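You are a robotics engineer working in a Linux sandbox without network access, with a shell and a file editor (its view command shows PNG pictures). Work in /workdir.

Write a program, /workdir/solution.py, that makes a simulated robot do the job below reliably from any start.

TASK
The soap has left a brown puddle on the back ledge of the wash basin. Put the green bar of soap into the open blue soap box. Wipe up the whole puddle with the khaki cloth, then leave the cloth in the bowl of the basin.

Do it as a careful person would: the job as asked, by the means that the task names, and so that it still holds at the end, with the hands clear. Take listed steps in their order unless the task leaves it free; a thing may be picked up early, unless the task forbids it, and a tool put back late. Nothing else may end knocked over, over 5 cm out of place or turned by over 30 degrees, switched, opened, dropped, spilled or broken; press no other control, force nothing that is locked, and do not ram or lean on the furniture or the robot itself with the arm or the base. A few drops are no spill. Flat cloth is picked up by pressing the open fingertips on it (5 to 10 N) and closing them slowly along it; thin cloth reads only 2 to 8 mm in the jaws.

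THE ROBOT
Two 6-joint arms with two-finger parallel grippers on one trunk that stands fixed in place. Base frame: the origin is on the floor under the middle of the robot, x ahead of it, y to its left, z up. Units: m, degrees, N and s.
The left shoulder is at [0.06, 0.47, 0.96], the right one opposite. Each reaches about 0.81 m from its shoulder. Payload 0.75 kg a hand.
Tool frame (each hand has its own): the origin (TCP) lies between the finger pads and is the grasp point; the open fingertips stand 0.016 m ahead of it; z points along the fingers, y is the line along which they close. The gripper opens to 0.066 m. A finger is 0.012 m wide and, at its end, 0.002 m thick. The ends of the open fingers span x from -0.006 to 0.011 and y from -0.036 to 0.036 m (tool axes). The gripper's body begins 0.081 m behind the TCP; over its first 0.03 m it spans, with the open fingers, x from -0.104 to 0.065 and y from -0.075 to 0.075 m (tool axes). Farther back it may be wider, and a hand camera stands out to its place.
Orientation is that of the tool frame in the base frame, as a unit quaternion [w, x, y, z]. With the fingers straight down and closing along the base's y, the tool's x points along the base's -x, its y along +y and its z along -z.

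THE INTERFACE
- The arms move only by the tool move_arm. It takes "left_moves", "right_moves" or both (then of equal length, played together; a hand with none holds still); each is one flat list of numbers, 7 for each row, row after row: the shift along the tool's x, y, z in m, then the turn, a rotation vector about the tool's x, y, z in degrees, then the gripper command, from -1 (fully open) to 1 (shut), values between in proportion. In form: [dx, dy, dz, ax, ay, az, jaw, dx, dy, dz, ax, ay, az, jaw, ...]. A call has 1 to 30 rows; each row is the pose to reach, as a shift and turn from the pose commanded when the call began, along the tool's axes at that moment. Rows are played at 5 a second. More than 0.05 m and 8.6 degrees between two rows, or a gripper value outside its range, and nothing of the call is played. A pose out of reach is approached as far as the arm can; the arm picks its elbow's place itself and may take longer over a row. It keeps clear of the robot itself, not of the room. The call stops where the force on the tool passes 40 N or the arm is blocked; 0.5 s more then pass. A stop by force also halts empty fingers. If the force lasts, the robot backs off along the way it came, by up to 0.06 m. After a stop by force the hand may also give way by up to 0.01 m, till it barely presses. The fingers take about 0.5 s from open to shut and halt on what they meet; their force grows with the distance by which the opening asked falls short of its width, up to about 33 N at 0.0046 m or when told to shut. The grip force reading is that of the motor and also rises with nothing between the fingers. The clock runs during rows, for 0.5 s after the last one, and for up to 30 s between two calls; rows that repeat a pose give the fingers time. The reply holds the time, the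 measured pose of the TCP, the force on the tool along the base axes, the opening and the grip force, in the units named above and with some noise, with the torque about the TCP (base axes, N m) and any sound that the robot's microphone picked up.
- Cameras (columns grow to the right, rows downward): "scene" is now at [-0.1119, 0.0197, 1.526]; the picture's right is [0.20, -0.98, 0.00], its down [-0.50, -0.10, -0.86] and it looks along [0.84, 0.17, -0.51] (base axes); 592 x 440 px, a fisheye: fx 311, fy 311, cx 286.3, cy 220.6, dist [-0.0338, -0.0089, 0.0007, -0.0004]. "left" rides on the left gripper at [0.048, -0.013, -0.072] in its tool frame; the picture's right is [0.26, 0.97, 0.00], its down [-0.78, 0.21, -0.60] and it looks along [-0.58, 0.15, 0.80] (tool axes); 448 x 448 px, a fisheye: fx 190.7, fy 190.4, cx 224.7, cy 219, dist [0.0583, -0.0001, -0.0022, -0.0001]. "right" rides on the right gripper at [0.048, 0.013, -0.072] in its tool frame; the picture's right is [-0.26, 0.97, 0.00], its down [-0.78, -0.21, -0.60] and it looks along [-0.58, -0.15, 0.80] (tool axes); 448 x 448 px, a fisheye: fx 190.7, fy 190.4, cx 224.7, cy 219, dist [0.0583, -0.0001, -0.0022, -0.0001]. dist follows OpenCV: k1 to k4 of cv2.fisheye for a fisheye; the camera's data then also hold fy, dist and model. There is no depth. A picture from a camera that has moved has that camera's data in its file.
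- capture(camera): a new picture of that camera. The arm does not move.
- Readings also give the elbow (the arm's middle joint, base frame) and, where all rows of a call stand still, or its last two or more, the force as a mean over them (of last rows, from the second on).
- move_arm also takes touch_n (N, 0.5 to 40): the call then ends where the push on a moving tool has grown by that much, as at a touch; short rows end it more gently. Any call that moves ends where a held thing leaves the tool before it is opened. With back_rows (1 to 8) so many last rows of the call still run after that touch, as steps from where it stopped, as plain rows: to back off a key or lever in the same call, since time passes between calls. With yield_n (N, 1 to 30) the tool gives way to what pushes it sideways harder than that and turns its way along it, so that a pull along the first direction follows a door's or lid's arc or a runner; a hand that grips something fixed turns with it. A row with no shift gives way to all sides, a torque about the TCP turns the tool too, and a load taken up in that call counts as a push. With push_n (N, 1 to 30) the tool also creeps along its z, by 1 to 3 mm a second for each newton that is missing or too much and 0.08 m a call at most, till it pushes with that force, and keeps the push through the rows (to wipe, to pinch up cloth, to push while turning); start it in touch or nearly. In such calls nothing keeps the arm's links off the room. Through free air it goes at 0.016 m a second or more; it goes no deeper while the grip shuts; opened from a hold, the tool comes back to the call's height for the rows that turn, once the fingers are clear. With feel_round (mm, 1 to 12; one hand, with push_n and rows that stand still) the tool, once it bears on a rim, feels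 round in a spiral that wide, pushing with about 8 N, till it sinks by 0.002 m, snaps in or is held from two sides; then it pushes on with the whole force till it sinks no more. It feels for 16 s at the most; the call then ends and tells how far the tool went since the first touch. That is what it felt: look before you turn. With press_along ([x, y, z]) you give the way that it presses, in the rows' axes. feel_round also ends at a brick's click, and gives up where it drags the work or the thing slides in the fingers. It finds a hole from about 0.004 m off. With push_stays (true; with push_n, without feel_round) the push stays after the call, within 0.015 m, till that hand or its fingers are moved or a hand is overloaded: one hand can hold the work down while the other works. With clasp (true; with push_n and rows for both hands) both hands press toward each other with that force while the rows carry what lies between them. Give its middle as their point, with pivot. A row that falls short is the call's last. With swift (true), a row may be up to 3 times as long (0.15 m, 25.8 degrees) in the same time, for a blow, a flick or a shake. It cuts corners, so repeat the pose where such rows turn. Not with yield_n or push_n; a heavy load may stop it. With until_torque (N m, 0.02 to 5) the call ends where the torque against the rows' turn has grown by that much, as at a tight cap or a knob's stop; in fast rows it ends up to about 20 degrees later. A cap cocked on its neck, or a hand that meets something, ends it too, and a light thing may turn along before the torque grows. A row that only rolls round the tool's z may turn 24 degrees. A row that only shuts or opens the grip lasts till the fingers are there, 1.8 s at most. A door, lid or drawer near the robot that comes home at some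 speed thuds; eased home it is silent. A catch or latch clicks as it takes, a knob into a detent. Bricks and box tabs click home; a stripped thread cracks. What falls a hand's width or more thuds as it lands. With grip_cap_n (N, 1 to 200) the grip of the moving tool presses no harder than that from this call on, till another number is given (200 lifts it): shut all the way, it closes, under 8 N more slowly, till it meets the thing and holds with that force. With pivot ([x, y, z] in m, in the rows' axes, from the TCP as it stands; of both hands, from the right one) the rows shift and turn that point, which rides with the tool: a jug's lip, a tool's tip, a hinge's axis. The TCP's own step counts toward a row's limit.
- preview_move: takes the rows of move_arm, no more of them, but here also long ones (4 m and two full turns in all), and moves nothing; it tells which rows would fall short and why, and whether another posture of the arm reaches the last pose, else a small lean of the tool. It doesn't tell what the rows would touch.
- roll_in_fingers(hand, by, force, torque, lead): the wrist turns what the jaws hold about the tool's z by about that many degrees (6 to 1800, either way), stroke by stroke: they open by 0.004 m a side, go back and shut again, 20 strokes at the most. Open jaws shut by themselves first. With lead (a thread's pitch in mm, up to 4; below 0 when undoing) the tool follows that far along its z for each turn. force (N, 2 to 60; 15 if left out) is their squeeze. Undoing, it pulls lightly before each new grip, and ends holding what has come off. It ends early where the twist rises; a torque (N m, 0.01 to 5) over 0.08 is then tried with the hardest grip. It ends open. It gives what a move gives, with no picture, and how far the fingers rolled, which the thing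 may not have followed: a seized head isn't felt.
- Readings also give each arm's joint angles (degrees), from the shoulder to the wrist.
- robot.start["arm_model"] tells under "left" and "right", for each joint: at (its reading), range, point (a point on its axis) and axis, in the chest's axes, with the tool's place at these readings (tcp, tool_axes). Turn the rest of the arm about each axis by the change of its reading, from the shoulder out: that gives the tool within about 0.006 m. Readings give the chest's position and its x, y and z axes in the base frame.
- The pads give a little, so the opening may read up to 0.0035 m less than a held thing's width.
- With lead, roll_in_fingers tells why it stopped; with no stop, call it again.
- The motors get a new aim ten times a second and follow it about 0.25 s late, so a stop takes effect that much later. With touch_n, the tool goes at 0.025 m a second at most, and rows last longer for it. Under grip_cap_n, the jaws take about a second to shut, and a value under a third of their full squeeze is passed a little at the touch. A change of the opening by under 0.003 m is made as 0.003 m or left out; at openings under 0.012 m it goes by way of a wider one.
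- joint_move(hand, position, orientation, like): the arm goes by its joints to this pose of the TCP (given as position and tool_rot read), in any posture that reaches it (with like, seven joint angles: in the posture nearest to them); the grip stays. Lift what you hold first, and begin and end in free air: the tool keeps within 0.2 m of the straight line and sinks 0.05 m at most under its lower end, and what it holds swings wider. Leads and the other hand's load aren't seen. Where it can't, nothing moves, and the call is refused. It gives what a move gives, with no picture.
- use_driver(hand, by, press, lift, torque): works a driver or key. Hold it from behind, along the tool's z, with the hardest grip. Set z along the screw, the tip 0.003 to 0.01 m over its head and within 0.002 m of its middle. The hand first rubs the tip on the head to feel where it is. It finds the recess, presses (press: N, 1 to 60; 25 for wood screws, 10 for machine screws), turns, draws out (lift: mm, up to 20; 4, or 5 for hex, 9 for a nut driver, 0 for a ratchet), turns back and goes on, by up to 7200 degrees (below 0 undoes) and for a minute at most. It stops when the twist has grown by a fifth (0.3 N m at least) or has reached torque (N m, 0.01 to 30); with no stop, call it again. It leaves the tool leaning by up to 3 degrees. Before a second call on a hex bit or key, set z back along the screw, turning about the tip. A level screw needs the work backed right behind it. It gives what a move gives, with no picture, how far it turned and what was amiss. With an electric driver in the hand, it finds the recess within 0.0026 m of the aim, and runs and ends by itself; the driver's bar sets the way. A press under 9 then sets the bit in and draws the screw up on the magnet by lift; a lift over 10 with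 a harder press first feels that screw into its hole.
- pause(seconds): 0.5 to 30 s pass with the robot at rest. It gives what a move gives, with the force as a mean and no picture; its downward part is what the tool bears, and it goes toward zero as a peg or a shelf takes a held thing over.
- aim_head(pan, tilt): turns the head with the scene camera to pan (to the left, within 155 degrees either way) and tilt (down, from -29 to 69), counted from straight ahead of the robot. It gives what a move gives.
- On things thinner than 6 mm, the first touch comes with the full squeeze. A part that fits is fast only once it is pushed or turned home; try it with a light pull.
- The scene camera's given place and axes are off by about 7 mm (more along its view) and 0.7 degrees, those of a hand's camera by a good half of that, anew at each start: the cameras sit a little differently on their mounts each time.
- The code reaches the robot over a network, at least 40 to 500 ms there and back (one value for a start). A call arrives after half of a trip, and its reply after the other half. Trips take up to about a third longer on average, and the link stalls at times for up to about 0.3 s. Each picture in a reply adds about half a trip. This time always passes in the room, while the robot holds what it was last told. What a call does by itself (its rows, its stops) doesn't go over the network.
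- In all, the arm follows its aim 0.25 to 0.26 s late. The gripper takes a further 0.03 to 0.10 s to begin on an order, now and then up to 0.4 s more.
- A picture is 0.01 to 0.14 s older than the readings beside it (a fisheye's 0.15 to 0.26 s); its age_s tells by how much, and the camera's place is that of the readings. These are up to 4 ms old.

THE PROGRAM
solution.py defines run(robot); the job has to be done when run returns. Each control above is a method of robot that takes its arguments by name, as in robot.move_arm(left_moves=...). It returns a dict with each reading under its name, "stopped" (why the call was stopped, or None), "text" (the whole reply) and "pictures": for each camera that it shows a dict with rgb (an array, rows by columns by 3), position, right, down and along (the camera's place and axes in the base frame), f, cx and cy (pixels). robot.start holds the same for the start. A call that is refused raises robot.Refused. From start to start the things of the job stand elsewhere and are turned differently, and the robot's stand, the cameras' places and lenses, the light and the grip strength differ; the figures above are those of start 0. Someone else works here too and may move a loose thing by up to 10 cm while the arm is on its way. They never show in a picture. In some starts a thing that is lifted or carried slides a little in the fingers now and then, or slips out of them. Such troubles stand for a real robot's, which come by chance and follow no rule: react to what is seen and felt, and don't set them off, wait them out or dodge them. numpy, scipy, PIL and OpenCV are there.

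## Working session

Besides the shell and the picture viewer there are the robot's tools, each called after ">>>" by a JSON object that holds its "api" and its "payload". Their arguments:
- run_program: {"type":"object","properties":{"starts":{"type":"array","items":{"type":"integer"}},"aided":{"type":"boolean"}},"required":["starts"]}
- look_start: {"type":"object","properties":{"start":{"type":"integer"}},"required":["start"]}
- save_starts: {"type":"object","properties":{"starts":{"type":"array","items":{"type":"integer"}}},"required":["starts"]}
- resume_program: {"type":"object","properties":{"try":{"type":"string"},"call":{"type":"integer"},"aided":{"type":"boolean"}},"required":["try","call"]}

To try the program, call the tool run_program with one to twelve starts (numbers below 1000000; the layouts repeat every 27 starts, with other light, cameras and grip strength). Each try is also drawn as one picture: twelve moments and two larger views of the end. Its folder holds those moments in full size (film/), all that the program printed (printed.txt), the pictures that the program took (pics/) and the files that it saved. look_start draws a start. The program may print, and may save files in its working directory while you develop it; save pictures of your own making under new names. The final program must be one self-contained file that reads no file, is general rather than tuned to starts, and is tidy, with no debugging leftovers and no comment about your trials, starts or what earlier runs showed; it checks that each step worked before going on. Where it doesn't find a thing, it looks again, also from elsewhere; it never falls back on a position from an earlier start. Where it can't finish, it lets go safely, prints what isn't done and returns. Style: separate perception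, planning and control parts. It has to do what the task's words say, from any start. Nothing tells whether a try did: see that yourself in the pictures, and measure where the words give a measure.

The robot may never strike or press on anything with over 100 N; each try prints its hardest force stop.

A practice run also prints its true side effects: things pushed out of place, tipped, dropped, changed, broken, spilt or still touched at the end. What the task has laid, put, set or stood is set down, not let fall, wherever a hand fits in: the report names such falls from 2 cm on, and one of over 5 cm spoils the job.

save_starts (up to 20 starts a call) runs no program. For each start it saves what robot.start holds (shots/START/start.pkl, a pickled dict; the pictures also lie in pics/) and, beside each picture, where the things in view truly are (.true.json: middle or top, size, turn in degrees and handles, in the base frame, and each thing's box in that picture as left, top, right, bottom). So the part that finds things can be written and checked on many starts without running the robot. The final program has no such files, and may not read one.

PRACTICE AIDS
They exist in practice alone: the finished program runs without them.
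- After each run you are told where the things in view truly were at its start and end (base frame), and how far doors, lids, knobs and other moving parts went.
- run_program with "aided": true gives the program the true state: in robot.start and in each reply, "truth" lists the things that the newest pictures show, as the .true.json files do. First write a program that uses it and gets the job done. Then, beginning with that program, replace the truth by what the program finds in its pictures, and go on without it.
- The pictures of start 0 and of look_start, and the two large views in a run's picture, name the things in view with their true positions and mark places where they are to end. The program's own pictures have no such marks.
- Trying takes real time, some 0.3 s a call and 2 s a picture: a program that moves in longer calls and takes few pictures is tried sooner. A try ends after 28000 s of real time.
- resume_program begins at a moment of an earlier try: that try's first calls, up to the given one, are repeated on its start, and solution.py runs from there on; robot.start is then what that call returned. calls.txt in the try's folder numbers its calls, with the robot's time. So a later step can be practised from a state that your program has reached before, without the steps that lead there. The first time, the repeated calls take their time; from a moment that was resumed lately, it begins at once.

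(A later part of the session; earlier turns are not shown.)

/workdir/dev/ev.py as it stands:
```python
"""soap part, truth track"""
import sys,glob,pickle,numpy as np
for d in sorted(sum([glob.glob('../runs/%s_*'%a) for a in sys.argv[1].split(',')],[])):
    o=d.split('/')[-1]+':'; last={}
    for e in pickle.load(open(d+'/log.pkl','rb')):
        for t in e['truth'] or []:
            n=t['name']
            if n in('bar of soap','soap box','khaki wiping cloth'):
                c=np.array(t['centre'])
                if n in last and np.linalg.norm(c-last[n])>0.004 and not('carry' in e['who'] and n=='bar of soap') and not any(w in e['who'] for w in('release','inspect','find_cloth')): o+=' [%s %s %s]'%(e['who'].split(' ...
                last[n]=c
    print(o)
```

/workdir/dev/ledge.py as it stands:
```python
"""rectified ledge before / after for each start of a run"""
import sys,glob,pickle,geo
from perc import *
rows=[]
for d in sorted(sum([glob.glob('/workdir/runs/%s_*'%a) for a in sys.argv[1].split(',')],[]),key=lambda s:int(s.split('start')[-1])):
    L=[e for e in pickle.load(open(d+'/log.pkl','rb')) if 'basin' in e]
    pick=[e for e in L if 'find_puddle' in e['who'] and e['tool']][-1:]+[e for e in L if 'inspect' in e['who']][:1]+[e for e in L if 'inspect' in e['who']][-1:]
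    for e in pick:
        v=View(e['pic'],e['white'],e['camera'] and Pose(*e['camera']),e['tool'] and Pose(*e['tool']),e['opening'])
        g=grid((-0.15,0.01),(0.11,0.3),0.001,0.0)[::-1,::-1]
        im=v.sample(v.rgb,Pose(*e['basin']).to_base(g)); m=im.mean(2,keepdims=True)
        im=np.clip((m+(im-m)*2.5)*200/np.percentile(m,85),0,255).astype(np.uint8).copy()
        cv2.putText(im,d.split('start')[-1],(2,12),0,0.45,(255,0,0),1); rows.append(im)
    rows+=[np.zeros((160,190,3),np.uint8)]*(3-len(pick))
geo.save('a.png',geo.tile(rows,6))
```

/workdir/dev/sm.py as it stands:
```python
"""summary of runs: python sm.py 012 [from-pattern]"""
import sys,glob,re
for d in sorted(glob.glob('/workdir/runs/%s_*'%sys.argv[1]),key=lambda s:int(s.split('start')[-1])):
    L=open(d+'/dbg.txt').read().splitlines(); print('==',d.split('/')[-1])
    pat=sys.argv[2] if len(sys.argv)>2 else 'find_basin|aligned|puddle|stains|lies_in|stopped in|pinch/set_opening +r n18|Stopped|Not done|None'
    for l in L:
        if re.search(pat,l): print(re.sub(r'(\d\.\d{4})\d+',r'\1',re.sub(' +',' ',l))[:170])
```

>>> {"api": "run_program", "payload": {"starts": [44,45,47,48,49,50,51,52,53,54,56,58], "aided": true}}

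```text
start 44: the program ran to its end; ended at 121 s after 73 calls; force stops 0; side effects: none; picture: runs/014_start44/film.png
truly, at the start (base frame, m): bar of soap middle [0.383, 0.06, 0.701], turned -89.0 degrees; blue soap box top [0.493, 0.102, 0.691], turned -57.0 degrees; khaki wiping cloth middle [0.671, -0.247, 0.854], its own corners [[0.607, -0.287, 0.854], [0.62, -0.31, 0.852], [0.625, -0.304, 0.858], [0.613, -0.285, 0.853]], 28% lying open; wash basin top [0.505, -0.347, 0.766], turned -90.0 degrees; basin tap lever middle [0.686, -0.347, 0.978], turned to 0.0 degrees (shut 0.0, open 90.0); soap box lid middle [0.68, -0.45, 1.122], turned -90.0 degrees; storage box lid middle [0.459, 0.096, 0.685], turned -79.0 degrees; soap box middle [0.493, 0.102, 0.699], turned -57.0 degrees
truly, at the end (base frame, m): bar of soap middle [0.489, 0.104, 0.704], turned -56.0 degrees; blue soap box top [0.492, 0.102, 0.691], turned -57.0 degrees; khaki wiping cloth middle [0.498, -0.366, 0.774], its own corners [[0.438, -0.395, 0.791], [0.429, -0.376, 0.785], [0.441, -0.369, 0.781], [0.441, -0.392, 0.782]], 20% lying open; wash basin top [0.505, -0.347, 0.766], turned -90.0 degrees; soap box lid middle [0.68, -0.45, 1.122], turned -90.0 degrees; basin tap lever middle [0.686, -0.347, 0.978], turned to 0.0 degrees (shut 0.0, open 90.0); storage box lid middle [0.459, 0.096, 0.685], turned -78.0 degrees; soap box middle [0.492, 0.102, 0.699], turned -57.0 degrees
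truly, parts that move: basin tap lever turns from 0 (shut) to 90 (open) degrees: 0 at the start, 0 to 0 on the way, 0 at the end; peg jaw turns from 0 (shut) to 14 (open) degrees: -0 at the start, -0 to -0 on the way, -0 at the end; peg jaw turns from 0 (shut) to 14 (open) degrees: -0 at the start, -0 to -0 on the way, -0 at the end; peg jaw turns from 0 (shut) to 14 (open) degrees: -0 at the start, -0 to -0 on the way, -0 at the end; peg jaw turns from 0 (shut) to 14 (open) degrees: -0 at the start, -0 to -0 on the way, -0 at the end; peg jaw turns from 0 (shut) to 14 (open) degrees: -0 at the start, -0 to -0 on the way, -0 at the end; peg jaw turns from 0 (shut) to 14 (open) degrees: -0 at the start, -0 to -0 on the way, -0 at the end; peg jaw turns from 0 (shut) to 14 (open) degrees: -0 at the start, -0 to -0 on the way, -0 at the end
Done.

start 45: the program ran to its end; ended at 167 s after 88 calls; force stops 0; side effects: none; picture: runs/014_start45/film.png
truly, at the start (base frame, m): bar of soap middle [0.418, 0.121, 0.701], turned -152.0 degrees; blue soap box top [0.519, 0.1, 0.691], turned -90.0 degrees; khaki wiping cloth middle [0.671, -0.247, 0.854], its own corners [[0.607, -0.287, 0.854], [0.62, -0.31, 0.852], [0.625, -0.304, 0.858], [0.613, -0.285, 0.853]], 28% lying open; wash basin top [0.505, -0.347, 0.766], turned -90.0 degrees; storage box lid middle [0.459, 0.096, 0.685], turned -79.0 degrees; basin tap lever middle [0.686, -0.347, 0.978], turned to 0.0 degrees (shut 0.0, open 90.0); soap box middle [0.519, 0.1, 0.699], turned -90.0 degrees; storage box middle [0.459, 0.096, 0.622], turned -79.0 degrees; soap box lid middle [0.68, -0.45, 1.122], turned -90.0 degrees; clothes peg middle [0.402, 0.132, 0.569], turned 8.0 degrees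; clothes peg middle [0.409, 0.109, 0.569], turned 15.0 degrees; peg jaw middle [0.412, 0.115, 0.569], turned to -0.0 degrees (shut 0.0, open 14.0); peg jaw middle [0.405, 0.138, 0.569], turned to -0.0 degrees (shut 0.0, open 14.0); peg jaw middle [0.42, 0.092, 0.569], turned to -0.0 degrees (shut 0.0, open 14.0); clothes peg middle [0.417, 0.086, 0.569], turned 13.0 degrees; peg jaw middle [0.419, 0.067, 0.569], turned to -0.0 degrees (shut 0.0, open 14.0)
truly, at the end (base frame, m): bar of soap middle [0.515, 0.095, 0.704], turned -88.0 degrees; blue soap box top [0.514, 0.099, 0.691], turned -92.0 degrees; khaki wiping cloth middle [0.496, -0.372, 0.774], its own corners [[0.435, -0.429, 0.791], [0.467, -0.316, 0.778], [0.45, -0.366, 0.773], [0.443, -0.431, 0.784]], 22% lying open; wash basin top [0.505, -0.347, 0.766], turned -90.0 degrees; soap box lid middle [0.68, -0.45, 1.122], turned -90.0 degrees; basin tap lever middle [0.686, -0.347, 0.978], turned to 0.0 degrees (shut 0.0, open 90.0); storage box lid middle [0.459, 0.096, 0.685], turned -78.0 degrees; soap box middle [0.514, 0.099, 0.699], turned -92.0 degrees
truly, parts that move: basin tap lever turns from 0 (shut) to 90 (open) degrees: 0 at the start, 0 to 0 on the way, 0 at the end; peg jaw turns from 0 (shut) to 14 (open) degrees: -0 at the start, -0 to -0 on the way, -0 at the end; peg jaw turns from 0 (shut) to 14 (open) degrees: -0 at the start, -0 to -0 on the way, -0 at the end; peg jaw turns from 0 (shut) to 14 (open) degrees: -0 at the start, -0 to -0 on the way, -0 at the end; peg jaw turns from 0 (shut) to 14 (open) degrees: -0 at the start, -0 to -0 on the way, -0 at the end; peg jaw turns from 0 (shut) to 14 (open) degrees: -0 at the start, -0 to -0 on the way, -0 at the end; peg jaw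 turns from 0 (shut) to 14 (open) degrees: -0 at the start, -0 to -0 on the way, -0 at the end; peg jaw turns from 0 (shut) to 14 (open) degrees: -0 at the start, -0 to -0 on the way, -0 at the end
Done.

start 47: the program ran to its end; ended at 129 s after 74 calls; force stops 0; side effects: none; picture: runs/014_start47/film.png
truly, at the start (base frame, m): bar of soap middle [0.328, 0.13, 0.702], turned 118.0 degrees; blue soap box top [0.462, 0.091, 0.691], turned 118.0 degrees; khaki wiping cloth middle [0.621, -0.247, 0.854], its own corners [[0.557, -0.287, 0.854], [0.57, -0.31, 0.852], [0.575, -0.304, 0.858], [0.563, -0.285, 0.853]], 28% lying open; wash basin top [0.455, -0.347, 0.766], turned -90.0 degrees; storage box lid middle [0.409, 0.096, 0.685], turned -79.0 degrees; soap box middle [0.462, 0.091, 0.699], turned 118.0 degrees; basin tap lever middle [0.636, -0.347, 0.978], turned to 0.0 degrees (shut 0.0, open 90.0); storage box middle [0.409, 0.096, 0.622], turned -79.0 degrees; soap box lid middle [0.63, -0.45, 1.122], turned -90.0 degrees; clothes peg middle [0.366, 0.061, 0.569], turned 11.0 degrees; clothes peg middle [0.367, 0.086, 0.569], turned 13.0 degrees; clothes peg middle [0.359, 0.109, 0.569], turned 15.0 degrees; clothes peg middle [0.352, 0.132, 0.569], turned 8.0 degrees; peg jaw middle [0.355, 0.138, 0.569], turned to -0.0 degrees (shut 0.0, open 14.0)
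truly, at the end (base frame, m): bar of soap middle [0.463, 0.09, 0.704], turned 118.0 degrees; blue soap box top [0.462, 0.091, 0.691], turned 117.0 degrees; khaki wiping cloth middle [0.461, -0.354, 0.772], its own corners [[0.403, -0.441, 0.78], [0.514, -0.377, 0.76], [0.506, -0.368, 0.763], [0.441, -0.439, 0.775]], 25% lying open; wash basin top [0.455, -0.347, 0.766], turned -90.0 degrees; soap box lid middle [0.63, -0.45, 1.122], turned -90.0 degrees; basin tap lever middle [0.636, -0.347, 0.978], turned to 0.0 degrees (shut 0.0, open 90.0); storage box lid middle [0.409, 0.096, 0.685], turned -79.0 degrees; soap box middle [0.462, 0.091, 0.699], turned 117.0 degrees
truly, parts that move: basin tap lever turns from 0 (shut) to 90 (open) degrees: 0 at the start, 0 to 0 on the way, 0 at the end; peg jaw turns from 0 (shut) to 14 (open) degrees: -0 at the start, -0 to -0 on the way, -0 at the end; peg jaw turns from 0 (shut) to 14 (open) degrees: -0 at the start, -0 to -0 on the way, -0 at the end; peg jaw turns from 0 (shut) to 14 (open) degrees: -0 at the start, -0 to -0 on the way, -0 at the end; peg jaw turns from 0 (shut) to 14 (open) degrees: -0 at the start, -0 to -0 on the way, -0 at the end; peg jaw turns from 0 (shut) to 14 (open) degrees: -0 at the start, -0 to -0 on the way, -0 at the end; peg jaw turns from 0 (shut) to 14 (open) degrees: -0 at the start, -0 to -0 on the way, -0 at the end; peg jaw turns from 0 (shut) to 14 (open) degrees: -0 at the start, -0 to -0 on the way, -0 at the end
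Done.

start 48: the program ran to its end; ended at 149 s after 72 calls; force stops 0; side effects: none; picture: runs/014_start48/film.png
truly, at the start (base frame, m): bar of soap middle [0.376, 0.124, 0.702], turned 178.0 degrees; blue soap box top [0.495, 0.107, 0.691], turned 8.0 degrees; khaki wiping cloth middle [0.671, -0.247, 0.854], its own corners [[0.607, -0.287, 0.854], [0.619, -0.31, 0.852], [0.625, -0.304, 0.858], [0.613, -0.285, 0.853]], 28% lying open; wash basin top [0.505, -0.347, 0.766], turned -90.0 degrees; storage box lid middle [0.459, 0.096, 0.685], turned -79.0 degrees; soap box middle [0.495, 0.107, 0.699], turned 8.0 degrees; basin tap lever middle [0.686, -0.347, 0.978], turned to 0.0 degrees (shut 0.0, open 90.0); soap box lid middle [0.68, -0.45, 1.122], turned -90.0 degrees; storage box middle [0.459, 0.096, 0.622], turned -79.0 degrees; clothes peg middle [0.409, 0.108, 0.569], turned 15.0 degrees; peg jaw middle [0.412, 0.115, 0.569], turned to -0.0 degrees (shut 0.0, open 14.0); clothes peg middle [0.402, 0.131, 0.569], turned 8.0 degrees; clothes peg middle [0.417, 0.085, 0.569], turned 13.0 degrees; peg jaw middle [0.405, 0.137, 0.569], turned to -0.0 degrees (shut 0.0, open 14.0); clothes peg middle [0.424, 0.037, 0.569], turned 9.0 degrees
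truly, at the end (base frame, m): bar of soap middle [0.494, 0.105, 0.704], turned -171.0 degrees; blue soap box top [0.495, 0.104, 0.691], turned 9.0 degrees; khaki wiping cloth middle [0.489, -0.37, 0.779], its own corners [[0.44, -0.432, 0.786], [0.476, -0.337, 0.794], [0.437, -0.35, 0.777], [0.438, -0.373, 0.777]], 17% lying open; wash basin top [0.505, -0.347, 0.766], turned -90.0 degrees; soap box lid middle [0.68, -0.45, 1.122], turned -90.0 degrees; basin tap lever middle [0.686, -0.347, 0.978], turned to 0.0 degrees (shut 0.0, open 90.0); storage box lid middle [0.459, 0.096, 0.685], turned -79.0 degrees; soap box middle [0.495, 0.104, 0.699], turned 9.0 degrees
truly, parts that move: basin tap lever turns from 0 (shut) to 90 (open) degrees: 0 at the start, 0 to 0 on the way, 0 at the end; peg jaw turns from 0 (shut) to 14 (open) degrees: -0 at the start, -0 to -0 on the way, -0 at the end; peg jaw turns from 0 (shut) to 14 (open) degrees: -0 at the start, -0 to -0 on the way, -0 at the end; peg jaw turns from 0 (shut) to 14 (open) degrees: -0 at the start, -0 to -0 on the way, -0 at the end; peg jaw turns from 0 (shut) to 14 (open) degrees: -0 at the start, -0 to -0 on the way, -0 at the end; peg jaw turns from 0 (shut) to 14 (open) degrees: -0 at the start, -0 to -0 on the way, -0 at the end; peg jaw turns from 0 (shut) to 14 (open) degrees: -0 at the start, -0 to -0 on the way, -0 at the end; angle valve lever turns from 0 (shut) to 90 (open) degrees: 90 at the start, 90 to 90 on the way, 90 at the end
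Done.

start 49: the program ran to its end; ended at 127 s after 72 calls; force stops 0; side effects: none; picture: runs/014_start49/film.png
truly, at the start (base frame, m): bar of soap middle [0.418, 0.127, 0.701], turned 13.0 degrees; blue soap box top [0.52, 0.1, 0.691], turned -90.0 degrees; khaki wiping cloth middle [0.671, -0.247, 0.854], its own corners [[0.607, -0.287, 0.854], [0.619, -0.31, 0.852], [0.625, -0.304, 0.858], [0.613, -0.285, 0.853]], 28% lying open; wash basin top [0.505, -0.347, 0.766], turned -90.0 degrees; basin tap lever middle [0.686, -0.347, 0.978], turned to 0.0 degrees (shut 0.0, open 90.0); storage box lid middle [0.459, 0.096, 0.685], turned -79.0 degrees; soap box lid middle [0.68, -0.45, 1.122], turned -90.0 degrees; soap box middle [0.52, 0.1, 0.699], turned -90.0 degrees; storage box middle [0.459, 0.096, 0.622], turned -79.0 degrees
truly, at the end (base frame, m): bar of soap middle [0.52, 0.102, 0.704], turned 90.0 degrees; blue soap box top [0.518, 0.1, 0.691], turned -90.0 degrees; khaki wiping cloth middle [0.498, -0.352, 0.776], its own corners [[0.438, -0.395, 0.778], [0.486, -0.338, 0.762], [0.459, -0.399, 0.777], [0.444, -0.39, 0.777]], 16% lying open; wash basin top [0.505, -0.347, 0.766], turned -90.0 degrees; soap box lid middle [0.68, -0.45, 1.122], turned -90.0 degrees; basin tap lever middle [0.686, -0.347, 0.978], turned to 0.0 degrees (shut 0.0, open 90.0); storage box lid middle [0.459, 0.096, 0.685], turned -79.0 degrees; soap box middle [0.518, 0.1, 0.699], turned -90.0 degrees
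truly, parts that move: basin tap lever turns from 0 (shut) to 90 (open) degrees: 0 at the start, 0 to 0 on the way, 0 at the end; peg jaw turns from 0 (shut) to 14 (open) degrees: -0 at the start, -0 to -0 on the way, -0 at the end; peg jaw turns from 0 (shut) to 14 (open) degrees: -0 at the start, -0 to -0 on the way, -0 at the end; peg jaw turns from 0 (shut) to 14 (open) degrees: -0 at the start, -0 to -0 on the way, -0 at the end; peg jaw turns from 0 (shut) to 14 (open) degrees: -0 at the start, -0 to -0 on the way, -0 at the end; peg jaw turns from 0 (shut) to 14 (open) degrees: -0 at the start, -0 to -0 on the way, -0 at the end; peg jaw turns from 0 (shut) to 14 (open) degrees: -0 at the start, -0 to -0 on the way, -0 at the end; peg jaw turns from 0 (shut) to 14 (open) degrees: -0 at the start, -0 to -0 on the way, -0 at the end
Done.

start 50: the program ran to its end; ended at 141 s after 75 calls; force stops 0; side effects: none; picture: runs/014_start50/film.png
truly, at the start (base frame, m): bar of soap middle [0.383, 0.123, 0.702], turned 17.0 degrees; blue soap box top [0.502, 0.093, 0.691], turned -91.0 degrees; khaki wiping cloth middle [0.671, -0.247, 0.854], its own corners [[0.607, -0.287, 0.854], [0.619, -0.31, 0.852], [0.625, -0.304, 0.858], [0.613, -0.285, 0.853]], 28% lying open; wash basin top [0.505, -0.347, 0.766], turned -90.0 degrees; storage box lid middle [0.459, 0.096, 0.685], turned -79.0 degrees; soap box middle [0.502, 0.093, 0.699], turned -91.0 degrees; basin tap lever middle [0.686, -0.347, 0.978], turned to 0.0 degrees (shut 0.0, open 90.0)
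truly, at the end (base frame, m): bar of soap middle [0.502, 0.093, 0.704], turned 88.0 degrees; blue soap box top [0.502, 0.093, 0.691], turned -92.0 degrees; khaki wiping cloth middle [0.52, -0.325, 0.771], its own corners [[0.499, -0.421, 0.768], [0.602, -0.309, 0.769], [0.593, -0.309, 0.767], [0.591, -0.36, 0.762]], 31% lying open; wash basin top [0.505, -0.347, 0.766], turned -90.0 degrees; soap box lid middle [0.68, -0.45, 1.122], turned -90.0 degrees; basin tap lever middle [0.686, -0.347, 0.978], turned to 0.0 degrees (shut 0.0, open 90.0); storage box lid middle [0.458, 0.096, 0.685], turned -79.0 degrees; soap box middle [0.502, 0.093, 0.699], turned -92.0 degrees
truly, parts that move: basin tap lever turns from 0 (shut) to 90 (open) degrees: 0 at the start, 0 to 0 on the way, 0 at the end; peg jaw turns from 0 (shut) to 14 (open) degrees: -0 at the start, -0 to -0 on the way, -0 at the end; peg jaw turns from 0 (shut) to 14 (open) degrees: -0 at the start, -0 to -0 on the way, -0 at the end; peg jaw turns from 0 (shut) to 14 (open) degrees: -0 at the start, -0 to -0 on the way, -0 at the end; peg jaw turns from 0 (shut) to 14 (open) degrees: -0 at the start, -0 to -0 on the way, -0 at the end; peg jaw turns from 0 (shut) to 14 (open) degrees: -0 at the start, -0 to -0 on the way, -0 at the end; peg jaw turns from 0 (shut) to 14 (open) degrees: -0 at the start, -0 to -0 on the way, -0 at the end; peg jaw turns from 0 (shut) to 14 (open) degrees: -0 at the start, -0 to -0 on the way, -0 at the end
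Done.

start 51: the program ran to its end; ended at 139 s after 72 calls; force stops 0; side effects: none; picture: runs/014_start51/film.png
truly, at the start (base frame, m): bar of soap middle [0.364, 0.116, 0.701], turned -122.0 degrees; blue soap box top [0.47, 0.1, 0.691], turned -90.0 degrees; khaki wiping cloth middle [0.621, -0.247, 0.854], its own corners [[0.557, -0.287, 0.854], [0.569, -0.31, 0.852], [0.575, -0.304, 0.858], [0.563, -0.285, 0.853]], 28% lying open; wash basin top [0.455, -0.347, 0.766], turned -90.0 degrees; basin tap lever middle [0.636, -0.347, 0.978], turned to 0.0 degrees (shut 0.0, open 90.0); storage box lid middle [0.409, 0.096, 0.685], turned -79.0 degrees; soap box middle [0.47, 0.1, 0.699], turned -90.0 degrees; soap box lid middle [0.63, -0.45, 1.122], turned -90.0 degrees; storage box middle [0.409, 0.096, 0.622], turned -79.0 degrees
truly, at the end (base frame, m): bar of soap middle [0.473, 0.102, 0.704], turned -89.0 degrees; blue soap box top [0.471, 0.099, 0.691], turned -88.0 degrees; khaki wiping cloth middle [0.432, -0.374, 0.779], its own corners [[0.375, -0.417, 0.798], [0.409, -0.349, 0.769], [0.379, -0.366, 0.788], [0.378, -0.406, 0.791]], 18% lying open; wash basin top [0.455, -0.347, 0.766], turned -90.0 degrees; soap box lid middle [0.63, -0.45, 1.122], turned -90.0 degrees; basin tap lever middle [0.636, -0.347, 0.978], turned to 0.0 degrees (shut 0.0, open 90.0); storage box lid middle [0.41, 0.096, 0.685], turned -79.0 degrees; soap box middle [0.471, 0.099, 0.699], turned -88.0 degrees
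truly, parts that move: basin tap lever turns from 0 (shut) to 90 (open) degrees: 0 at the start, 0 to 0 on the way, 0 at the end; peg jaw turns from 0 (shut) to 14 (open) degrees: -0 at the start, -0 to -0 on the way, -0 at the end; peg jaw turns from 0 (shut) to 14 (open) degrees: -0 at the start, -0 to -0 on the way, -0 at the end; peg jaw turns from 0 (shut) to 14 (open) degrees: -0 at the start, -0 to -0 on the way, -0 at the end; peg jaw turns from 0 (shut) to 14 (open) degrees: -0 at the start, -0 to -0 on the way, -0 at the end; peg jaw turns from 0 (shut) to 14 (open) degrees: -0 at the start, -0 to -0 on the way, -0 at the end; peg jaw turns from 0 (shut) to 14 (open) degrees: -0 at the start, -0 to -0 on the way, -0 at the end; peg jaw turns from 0 (shut) to 14 (open) degrees: -0 at the start, -0 to -0 on the way, -0 at the end
Done.

start 52: the program ran to its end; ended at 222 s after 125 calls; force stops 0; side effects: none; picture: runs/014_start52/film.png
truly, at the start (base frame, m): bar of soap middle [0.404, 0.033, 0.701], turned 36.0 degrees; blue soap box top [0.51, 0.107, 0.691], turned -104.0 degrees; khaki wiping cloth middle [0.671, -0.247, 0.854], its own corners [[0.607, -0.287, 0.854], [0.62, -0.31, 0.852], [0.625, -0.304, 0.858], [0.613, -0.285, 0.853]], 28% lying open; wash basin top [0.505, -0.347, 0.766], turned -90.0 degrees; basin tap lever middle [0.686, -0.347, 0.978], turned to 0.0 degrees (shut 0.0, open 90.0); soap box lid middle [0.68, -0.45, 1.122], turned -90.0 degrees; storage box lid middle [0.459, 0.096, 0.685], turned -79.0 degrees; soap box middle [0.51, 0.107, 0.699], turned -104.0 degrees
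truly, at the end (base frame, m): bar of soap middle [0.513, 0.104, 0.704], turned 76.0 degrees; blue soap box top [0.511, 0.105, 0.691], turned -103.0 degrees; khaki wiping cloth middle [0.513, -0.355, 0.773], its own corners [[0.464, -0.432, 0.776], [0.513, -0.37, 0.76], [0.503, -0.326, 0.764], [0.469, -0.424, 0.774]], 23% lying open; wash basin top [0.505, -0.347, 0.766], turned -90.0 degrees; soap box lid middle [0.68, -0.45, 1.122], turned -90.0 degrees; basin tap lever middle [0.686, -0.347, 0.978], turned to 0.0 degrees (shut 0.0, open 90.0); storage box lid middle [0.458, 0.095, 0.685], turned -79.0 degrees; soap box middle [0.511, 0.105, 0.699], turned -103.0 degrees
truly, parts that move: basin tap lever turns from 0 (shut) to 90 (open) degrees: 0 at the start, 0 to 0 on the way, 0 at the end; peg jaw turns from 0 (shut) to 14 (open) degrees: -0 at the start, -0 to -0 on the way, -0 at the end; peg jaw turns from 0 (shut) to 14 (open) degrees: -0 at the start, -0 to -0 on the way, -0 at the end; peg jaw turns from 0 (shut) to 14 (open) degrees: -0 at the start, -0 to -0 on the way, -0 at the end; peg jaw turns from 0 (shut) to 14 (open) degrees: -0 at the start, -0 to -0 on the way, -0 at the end; peg jaw turns from 0 (shut) to 14 (open) degrees: -0 at the start, -0 to -0 on the way, -0 at the end; peg jaw turns from 0 (shut) to 14 (open) degrees: -0 at the start, -0 to -0 on the way, -0 at the end; peg jaw turns from 0 (shut) to 14 (open) degrees: -0 at the start, -0 to -0 on the way, -0 at the end
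Done.

start 53: the program ran to its end; ended at 129 s after 72 calls; force stops 0; side effects: none; picture: runs/014_start53/film.png
truly, at the start (base frame, m): bar of soap middle [0.336, 0.093, 0.702], turned 5.0 degrees; blue soap box top [0.452, 0.12, 0.691], turned 107.0 degrees; khaki wiping cloth middle [0.621, -0.247, 0.854], its own corners [[0.557, -0.287, 0.854], [0.57, -0.31, 0.852], [0.575, -0.304, 0.858], [0.563, -0.285, 0.853]], 28% lying open; wash basin top [0.455, -0.347, 0.766], turned -90.0 degrees; storage box lid middle [0.409, 0.096, 0.685], turned -78.0 degrees; basin tap lever middle [0.636, -0.347, 0.978], turned to 0.0 degrees (shut 0.0, open 90.0); soap box middle [0.452, 0.12, 0.699], turned 107.0 degrees; soap box lid middle [0.63, -0.45, 1.122], turned -90.0 degrees
truly, at the end (base frame, m): bar of soap middle [0.45, 0.122, 0.704], turned -72.0 degrees; blue soap box top [0.45, 0.12, 0.691], turned 108.0 degrees; khaki wiping cloth middle [0.436, -0.357, 0.773], its own corners [[0.374, -0.396, 0.792], [0.392, -0.425, 0.782], [0.397, -0.413, 0.785], [0.386, -0.405, 0.784]], 24% lying open; wash basin top [0.455, -0.347, 0.766], turned -90.0 degrees; soap box lid middle [0.63, -0.45, 1.122], turned -90.0 degrees; basin tap lever middle [0.636, -0.347, 0.978], turned to 0.0 degrees (shut 0.0, open 90.0); soap box middle [0.45, 0.12, 0.699], turned 108.0 degrees; storage box lid middle [0.409, 0.096, 0.685], turned -79.0 degrees
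truly, parts that move: basin tap lever turns from 0 (shut) to 90 (open) degrees: 0 at the start, 0 to 0 on the way, 0 at the end; peg jaw turns from 0 (shut) to 14 (open) degrees: -0 at the start, -0 to -0 on the way, -0 at the end; peg jaw turns from 0 (shut) to 14 (open) degrees: -0 at the start, -0 to -0 on the way, -0 at the end; peg jaw turns from 0 (shut) to 14 (open) degrees: -0 at the start, -0 to -0 on the way, -0 at the end; peg jaw turns from 0 (shut) to 14 (open) degrees: -0 at the start, -0 to -0 on the way, -0 at the end; peg jaw turns from 0 (shut) to 14 (open) degrees: -0 at the start, -0 to -0 on the way, -0 at the end; peg jaw turns from 0 (shut) to 14 (open) degrees: -0 at the start, -0 to -0 on the way, -0 at the end; peg jaw turns from 0 (shut) to 14 (open) degrees: -0 at the start, -0 to -0 on the way, -0 at the end
Done.

start 54: the program ran to its end; ended at 149 s after 75 calls; force stops 0; side effects: none; picture: runs/014_start54/film.png
truly, at the start (base frame, m): bar of soap middle [0.39, 0.043, 0.702], turned 152.0 degrees; blue soap box top [0.526, 0.109, 0.693], turned -100.0 degrees; khaki wiping cloth middle [0.671, -0.247, 0.854], its own corners [[0.607, -0.287, 0.854], [0.619, -0.31, 0.852], [0.625, -0.304, 0.858], [0.613, -0.285, 0.853]], 28% lying open; wash basin top [0.505, -0.347, 0.766], turned -90.0 degrees; storage box lid middle [0.459, 0.096, 0.685], turned -79.0 degrees; soap box middle [0.526, 0.109, 0.701], turned -100.0 degrees; basin tap lever middle [0.686, -0.347, 0.978], turned to 0.0 degrees (shut 0.0, open 90.0); soap box lid middle [0.68, -0.45, 1.122], turned -90.0 degrees; storage box middle [0.459, 0.096, 0.622], turned -79.0 degrees; clothes peg middle [0.402, 0.131, 0.569], turned 8.0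 degrees; clothes peg middle [0.424, 0.037, 0.569], turned 9.0 degrees
truly, at the end (base frame, m): bar of soap middle [0.524, 0.111, 0.706], turned 81.0 degrees; blue soap box top [0.523, 0.11, 0.693], turned -99.0 degrees; khaki wiping cloth middle [0.491, -0.377, 0.776], its own corners [[0.436, -0.428, 0.794], [0.464, -0.323, 0.772], [0.463, -0.339, 0.768], [0.439, -0.424, 0.785]], 20% lying open; wash basin top [0.505, -0.347, 0.766], turned -90.0 degrees; soap box lid middle [0.68, -0.45, 1.122], turned -90.0 degrees; basin tap lever middle [0.686, -0.347, 0.978], turned to 0.0 degrees (shut 0.0, open 90.0); storage box lid middle [0.459, 0.096, 0.685], turned -79.0 degrees; soap box middle [0.523, 0.11, 0.701], turned -99.0 degrees
truly, parts that move: basin tap lever turns from 0 (shut) to 90 (open) degrees: 0 at the start, 0 to 0 on the way, 0 at the end; peg jaw turns from 0 (shut) to 14 (open) degrees: -0 at the start, -0 to -0 on the way, -0 at the end; peg jaw turns from 0 (shut) to 14 (open) degrees: -0 at the start, -0 to -0 on the way, -0 at the end; peg jaw turns from 0 (shut) to 14 (open) degrees: -0 at the start, -0 to -0 on the way, -0 at the end; peg jaw turns from 0 (shut) to 14 (open) degrees: -0 at the start, -0 to -0 on the way, -0 at the end; peg jaw turns from 0 (shut) to 14 (open) degrees: -0 at the start, -0 to -0 on the way, -0 at the end; peg jaw turns from 0 (shut) to 14 (open) degrees: -0 at the start, -0 to -0 on the way, -0 at the end; peg jaw turns from 0 (shut) to 14 (open) degrees: -0 at the start, -0 to -0 on the way, -0 at the end
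Done.

start 56: the program ran to its end; ended at 127 s after 72 calls; force stops 0; side effects: none; picture: runs/014_start56/film.png
truly, at the start (base frame, m): bar of soap middle [0.382, 0.085, 0.701], turned 118.0 degrees; blue soap box top [0.528, 0.125, 0.694], turned -89.0 degrees; khaki wiping cloth middle [0.671, -0.247, 0.854], its own corners [[0.607, -0.287, 0.854], [0.619, -0.31, 0.852], [0.625, -0.304, 0.858], [0.613, -0.285, 0.853]], 28% lying open; wash basin top [0.505, -0.347, 0.766], turned -90.0 degrees; basin tap lever middle [0.686, -0.347, 0.978], turned to 0.0 degrees (shut 0.0, open 90.0); soap box lid middle [0.68, -0.45, 1.122], turned -90.0 degrees; storage box lid middle [0.459, 0.096, 0.685], turned -79.0 degrees
truly, at the end (base frame, m): bar of soap middle [0.526, 0.128, 0.706], turned 92.0 degrees; blue soap box top [0.528, 0.125, 0.693], turned -89.0 degrees; khaki wiping cloth middle [0.487, -0.374, 0.775], its own corners [[0.428, -0.42, 0.803], [0.443, -0.376, 0.775], [0.446, -0.365, 0.775], [0.431, -0.42, 0.793]], 20% lying open; wash basin top [0.505, -0.347, 0.766], turned -90.0 degrees; soap box lid middle [0.68, -0.45, 1.122], turned -90.0 degrees; basin tap lever middle [0.686, -0.347, 0.978], turned to 0.0 degrees (shut 0.0, open 90.0); storage box lid middle [0.459, 0.096, 0.685], turned -78.0 degrees; soap box middle [0.527, 0.125, 0.701], turned -89.0 degrees
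truly, parts that move: basin tap lever turns from 0 (shut) to 90 (open) degrees: 0 at the start, 0 to 0 on the way, 0 at the end; peg jaw turns from 0 (shut) to 14 (open) degrees: -0 at the start, -0 to -0 on the way, -0 at the end; peg jaw turns from 0 (shut) to 14 (open) degrees: -0 at the start, -0 to -0 on the way, -0 at the end; peg jaw turns from 0 (shut) to 14 (open) degrees: -0 at the start, -0 to -0 on the way, -0 at the end; peg jaw turns from 0 (shut) to 14 (open) degrees: -0 at the start, -0 to -0 on the way, -0 at the end; peg jaw turns from 0 (shut) to 14 (open) degrees: -0 at the start, -0 to -0 on the way, -0 at the end; peg jaw turns from 0 (shut) to 14 (open) degrees: -0 at the start, -0 to -0 on the way, -0 at the end; peg jaw turns from 0 (shut) to 14 (open) degrees: -0 at the start, -0 to -0 on the way, -0 at the end
Done.

start 58: the program ran to its end; ended at 141 s after 77 calls; force stops 0; side effects: none; picture: runs/014_start58/film.png
truly, at the start (base frame, m): bar of soap middle [0.376, 0.067, 0.702], turned -100.0 degrees; blue soap box top [0.502, 0.115, 0.693], turned 35.0 degrees; khaki wiping cloth middle [0.671, -0.247, 0.854], its own corners [[0.607, -0.287, 0.854], [0.619, -0.31, 0.852], [0.625, -0.304, 0.858], [0.613, -0.285, 0.853]], 28% lying open; wash basin top [0.505, -0.347, 0.766], turned -90.0 degrees; storage box lid middle [0.459, 0.096, 0.685], turned -79.0 degrees; basin tap lever middle [0.686, -0.347, 0.978], turned to 0.0 degrees (shut 0.0, open 90.0); soap box middle [0.502, 0.115, 0.701], turned 35.0 degrees; soap box lid middle [0.68, -0.45, 1.122], turned -90.0 degrees; storage box middle [0.459, 0.096, 0.622], turned -79.0 degrees
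truly, at the end (base frame, m): bar of soap middle [0.501, 0.112, 0.706], turned -144.0 degrees; blue soap box top [0.502, 0.115, 0.693], turned 35.0 degrees; khaki wiping cloth middle [0.499, -0.347, 0.774], its own corners [[0.457, -0.404, 0.78], [0.467, -0.351, 0.767], [0.465, -0.341, 0.768], [0.442, -0.33, 0.776]], 16% lying open; wash basin top [0.505, -0.347, 0.766], turned -90.0 degrees; soap box lid middle [0.68, -0.45, 1.122], turned -90.0 degrees; basin tap lever middle [0.686, -0.347, 0.978], turned to 0.0 degrees (shut 0.0, open 90.0); storage box lid middle [0.459, 0.096, 0.685], turned -79.0 degrees; soap box middle [0.502, 0.115, 0.701], turned 35.0 degrees
truly, parts that move: basin tap lever turns from 0 (shut) to 90 (open) degrees: 0 at the start, 0 to 0 on the way, 0 at the end; peg jaw turns from 0 (shut) to 14 (open) degrees: -0 at the start, -0 to -0 on the way, -0 at the end; peg jaw turns from 0 (shut) to 14 (open) degrees: -0 at the start, -0 to -0 on the way, -0 at the end; peg jaw turns from 0 (shut) to 14 (open) degrees: -0 at the start, -0 to -0 on the way, -0 at the end; peg jaw turns from 0 (shut) to 14 (open) degrees: -0 at the start, -0 to -0 on the way, -0 at the end; peg jaw turns from 0 (shut) to 14 (open) degrees: -0 at the start, -0 to -0 on the way, -0 at the end; peg jaw turns from 0 (shut) to 14 (open) degrees: -0 at the start, -0 to -0 on the way, -0 at the end; peg jaw turns from 0 (shut) to 14 (open) degrees: -0 at the start, -0 to -0 on the way, -0 at the end
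Done.
```

```bash
cd /workdir/dev; python ev.py 014; python sm.py 014 'stopped in|Stopped|Not done|None|brown [1-9]|brown 0\.[1-9]|bowl -> False|pinch/set_opening +r n18'; python ledge.py 014
```

```text
014_start44:
014_start45:
014_start47:
014_start48:
014_start49:
014_start50:
014_start51:
014_start52:
014_start53:
014_start54:
014_start56:
014_start58:
== 014_start44
 45 65.0 pinch/set_opening r n18 p[ 0.6624 -0.22 0.8751] o0.0056 F[-6 -4 11] {'push_n': 7} 
== 014_start45
 16 22.1 move/travel l n15 p[0.4188 0.1281 0.7458] o0.0000 F[ 4 -4 -1] stopped in row 1 (left hand): the held thing left the tool; the commanded pose is now the measured 
 60 102.6 pinch/set_opening r n18 p[ 0.6752 -0.2212 0.8751] o0.0083 F[ 9 5 11] {'push_n': 7} 
== 014_start47
 46 67.2 pinch/set_opening r n18 p[ 0.6181 -0.2321 0.8721] o0.0025 F[-6 -5 10] {'push_n': 7} 
== 014_start48
 44 81.8 pinch/set_opening r n18 p[ 0.6708 -0.2284 0.8708] o0.0071 F[16 8 13] {'push_n': 7} 
== 014_start49
 44 68.8 pinch/set_opening r n18 p[ 0.6588 -0.2295 0.8733] o0.0071 F[ 1 2 11] {'push_n': 7} 
== 014_start50
 45 74.9 pinch/set_opening r n18 p[ 0.6604 -0.2252 0.8749] o0.0017 F[-5 -3 12] {'push_n': 7} 
== 014_start51
 44 74.0 pinch/set_opening r n18 p[ 0.6059 -0.2343 0.8705] o0.0070 F[-2 -1 12] {'push_n': 7} 
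== 014_start52
 51 75.6 pinch/set_opening r n18 p[ 0.676 -0.225 0.8758] o0.0000 F[ 8 4 13] {'push_n': 7} 
 62 98.4 pinch/set_opening r n18 p[ 0.6718 -0.2097 0.8763] o0.0032 F[ 0 1 12] {'push_n': 7} 
== 014_start53
 44 70.1 pinch/set_opening r n18 p[ 0.6075 -0.2193 0.8728] o0.0058 F[-10 -6 10] {'push_n': 7} 
== 014_start54
 47 83.8 pinch/set_opening r n18 p[ 0.6569 -0.232 0.872 ] o0.0070 F[-5 -3 9] {'push_n': 7} 
== 014_start56
 44 67.5 pinch/set_opening r n18 p[ 0.6571 -0.2303 0.8715] o0.0059 F[-8 -6 10] {'push_n': 7} 
== 014_start58
 49 83.0 pinch/set_opening r n18 p[ 0.6529 -0.2204 0.8722] o0.0071 F[ 0 2 11] {'push_n': 7} 
```

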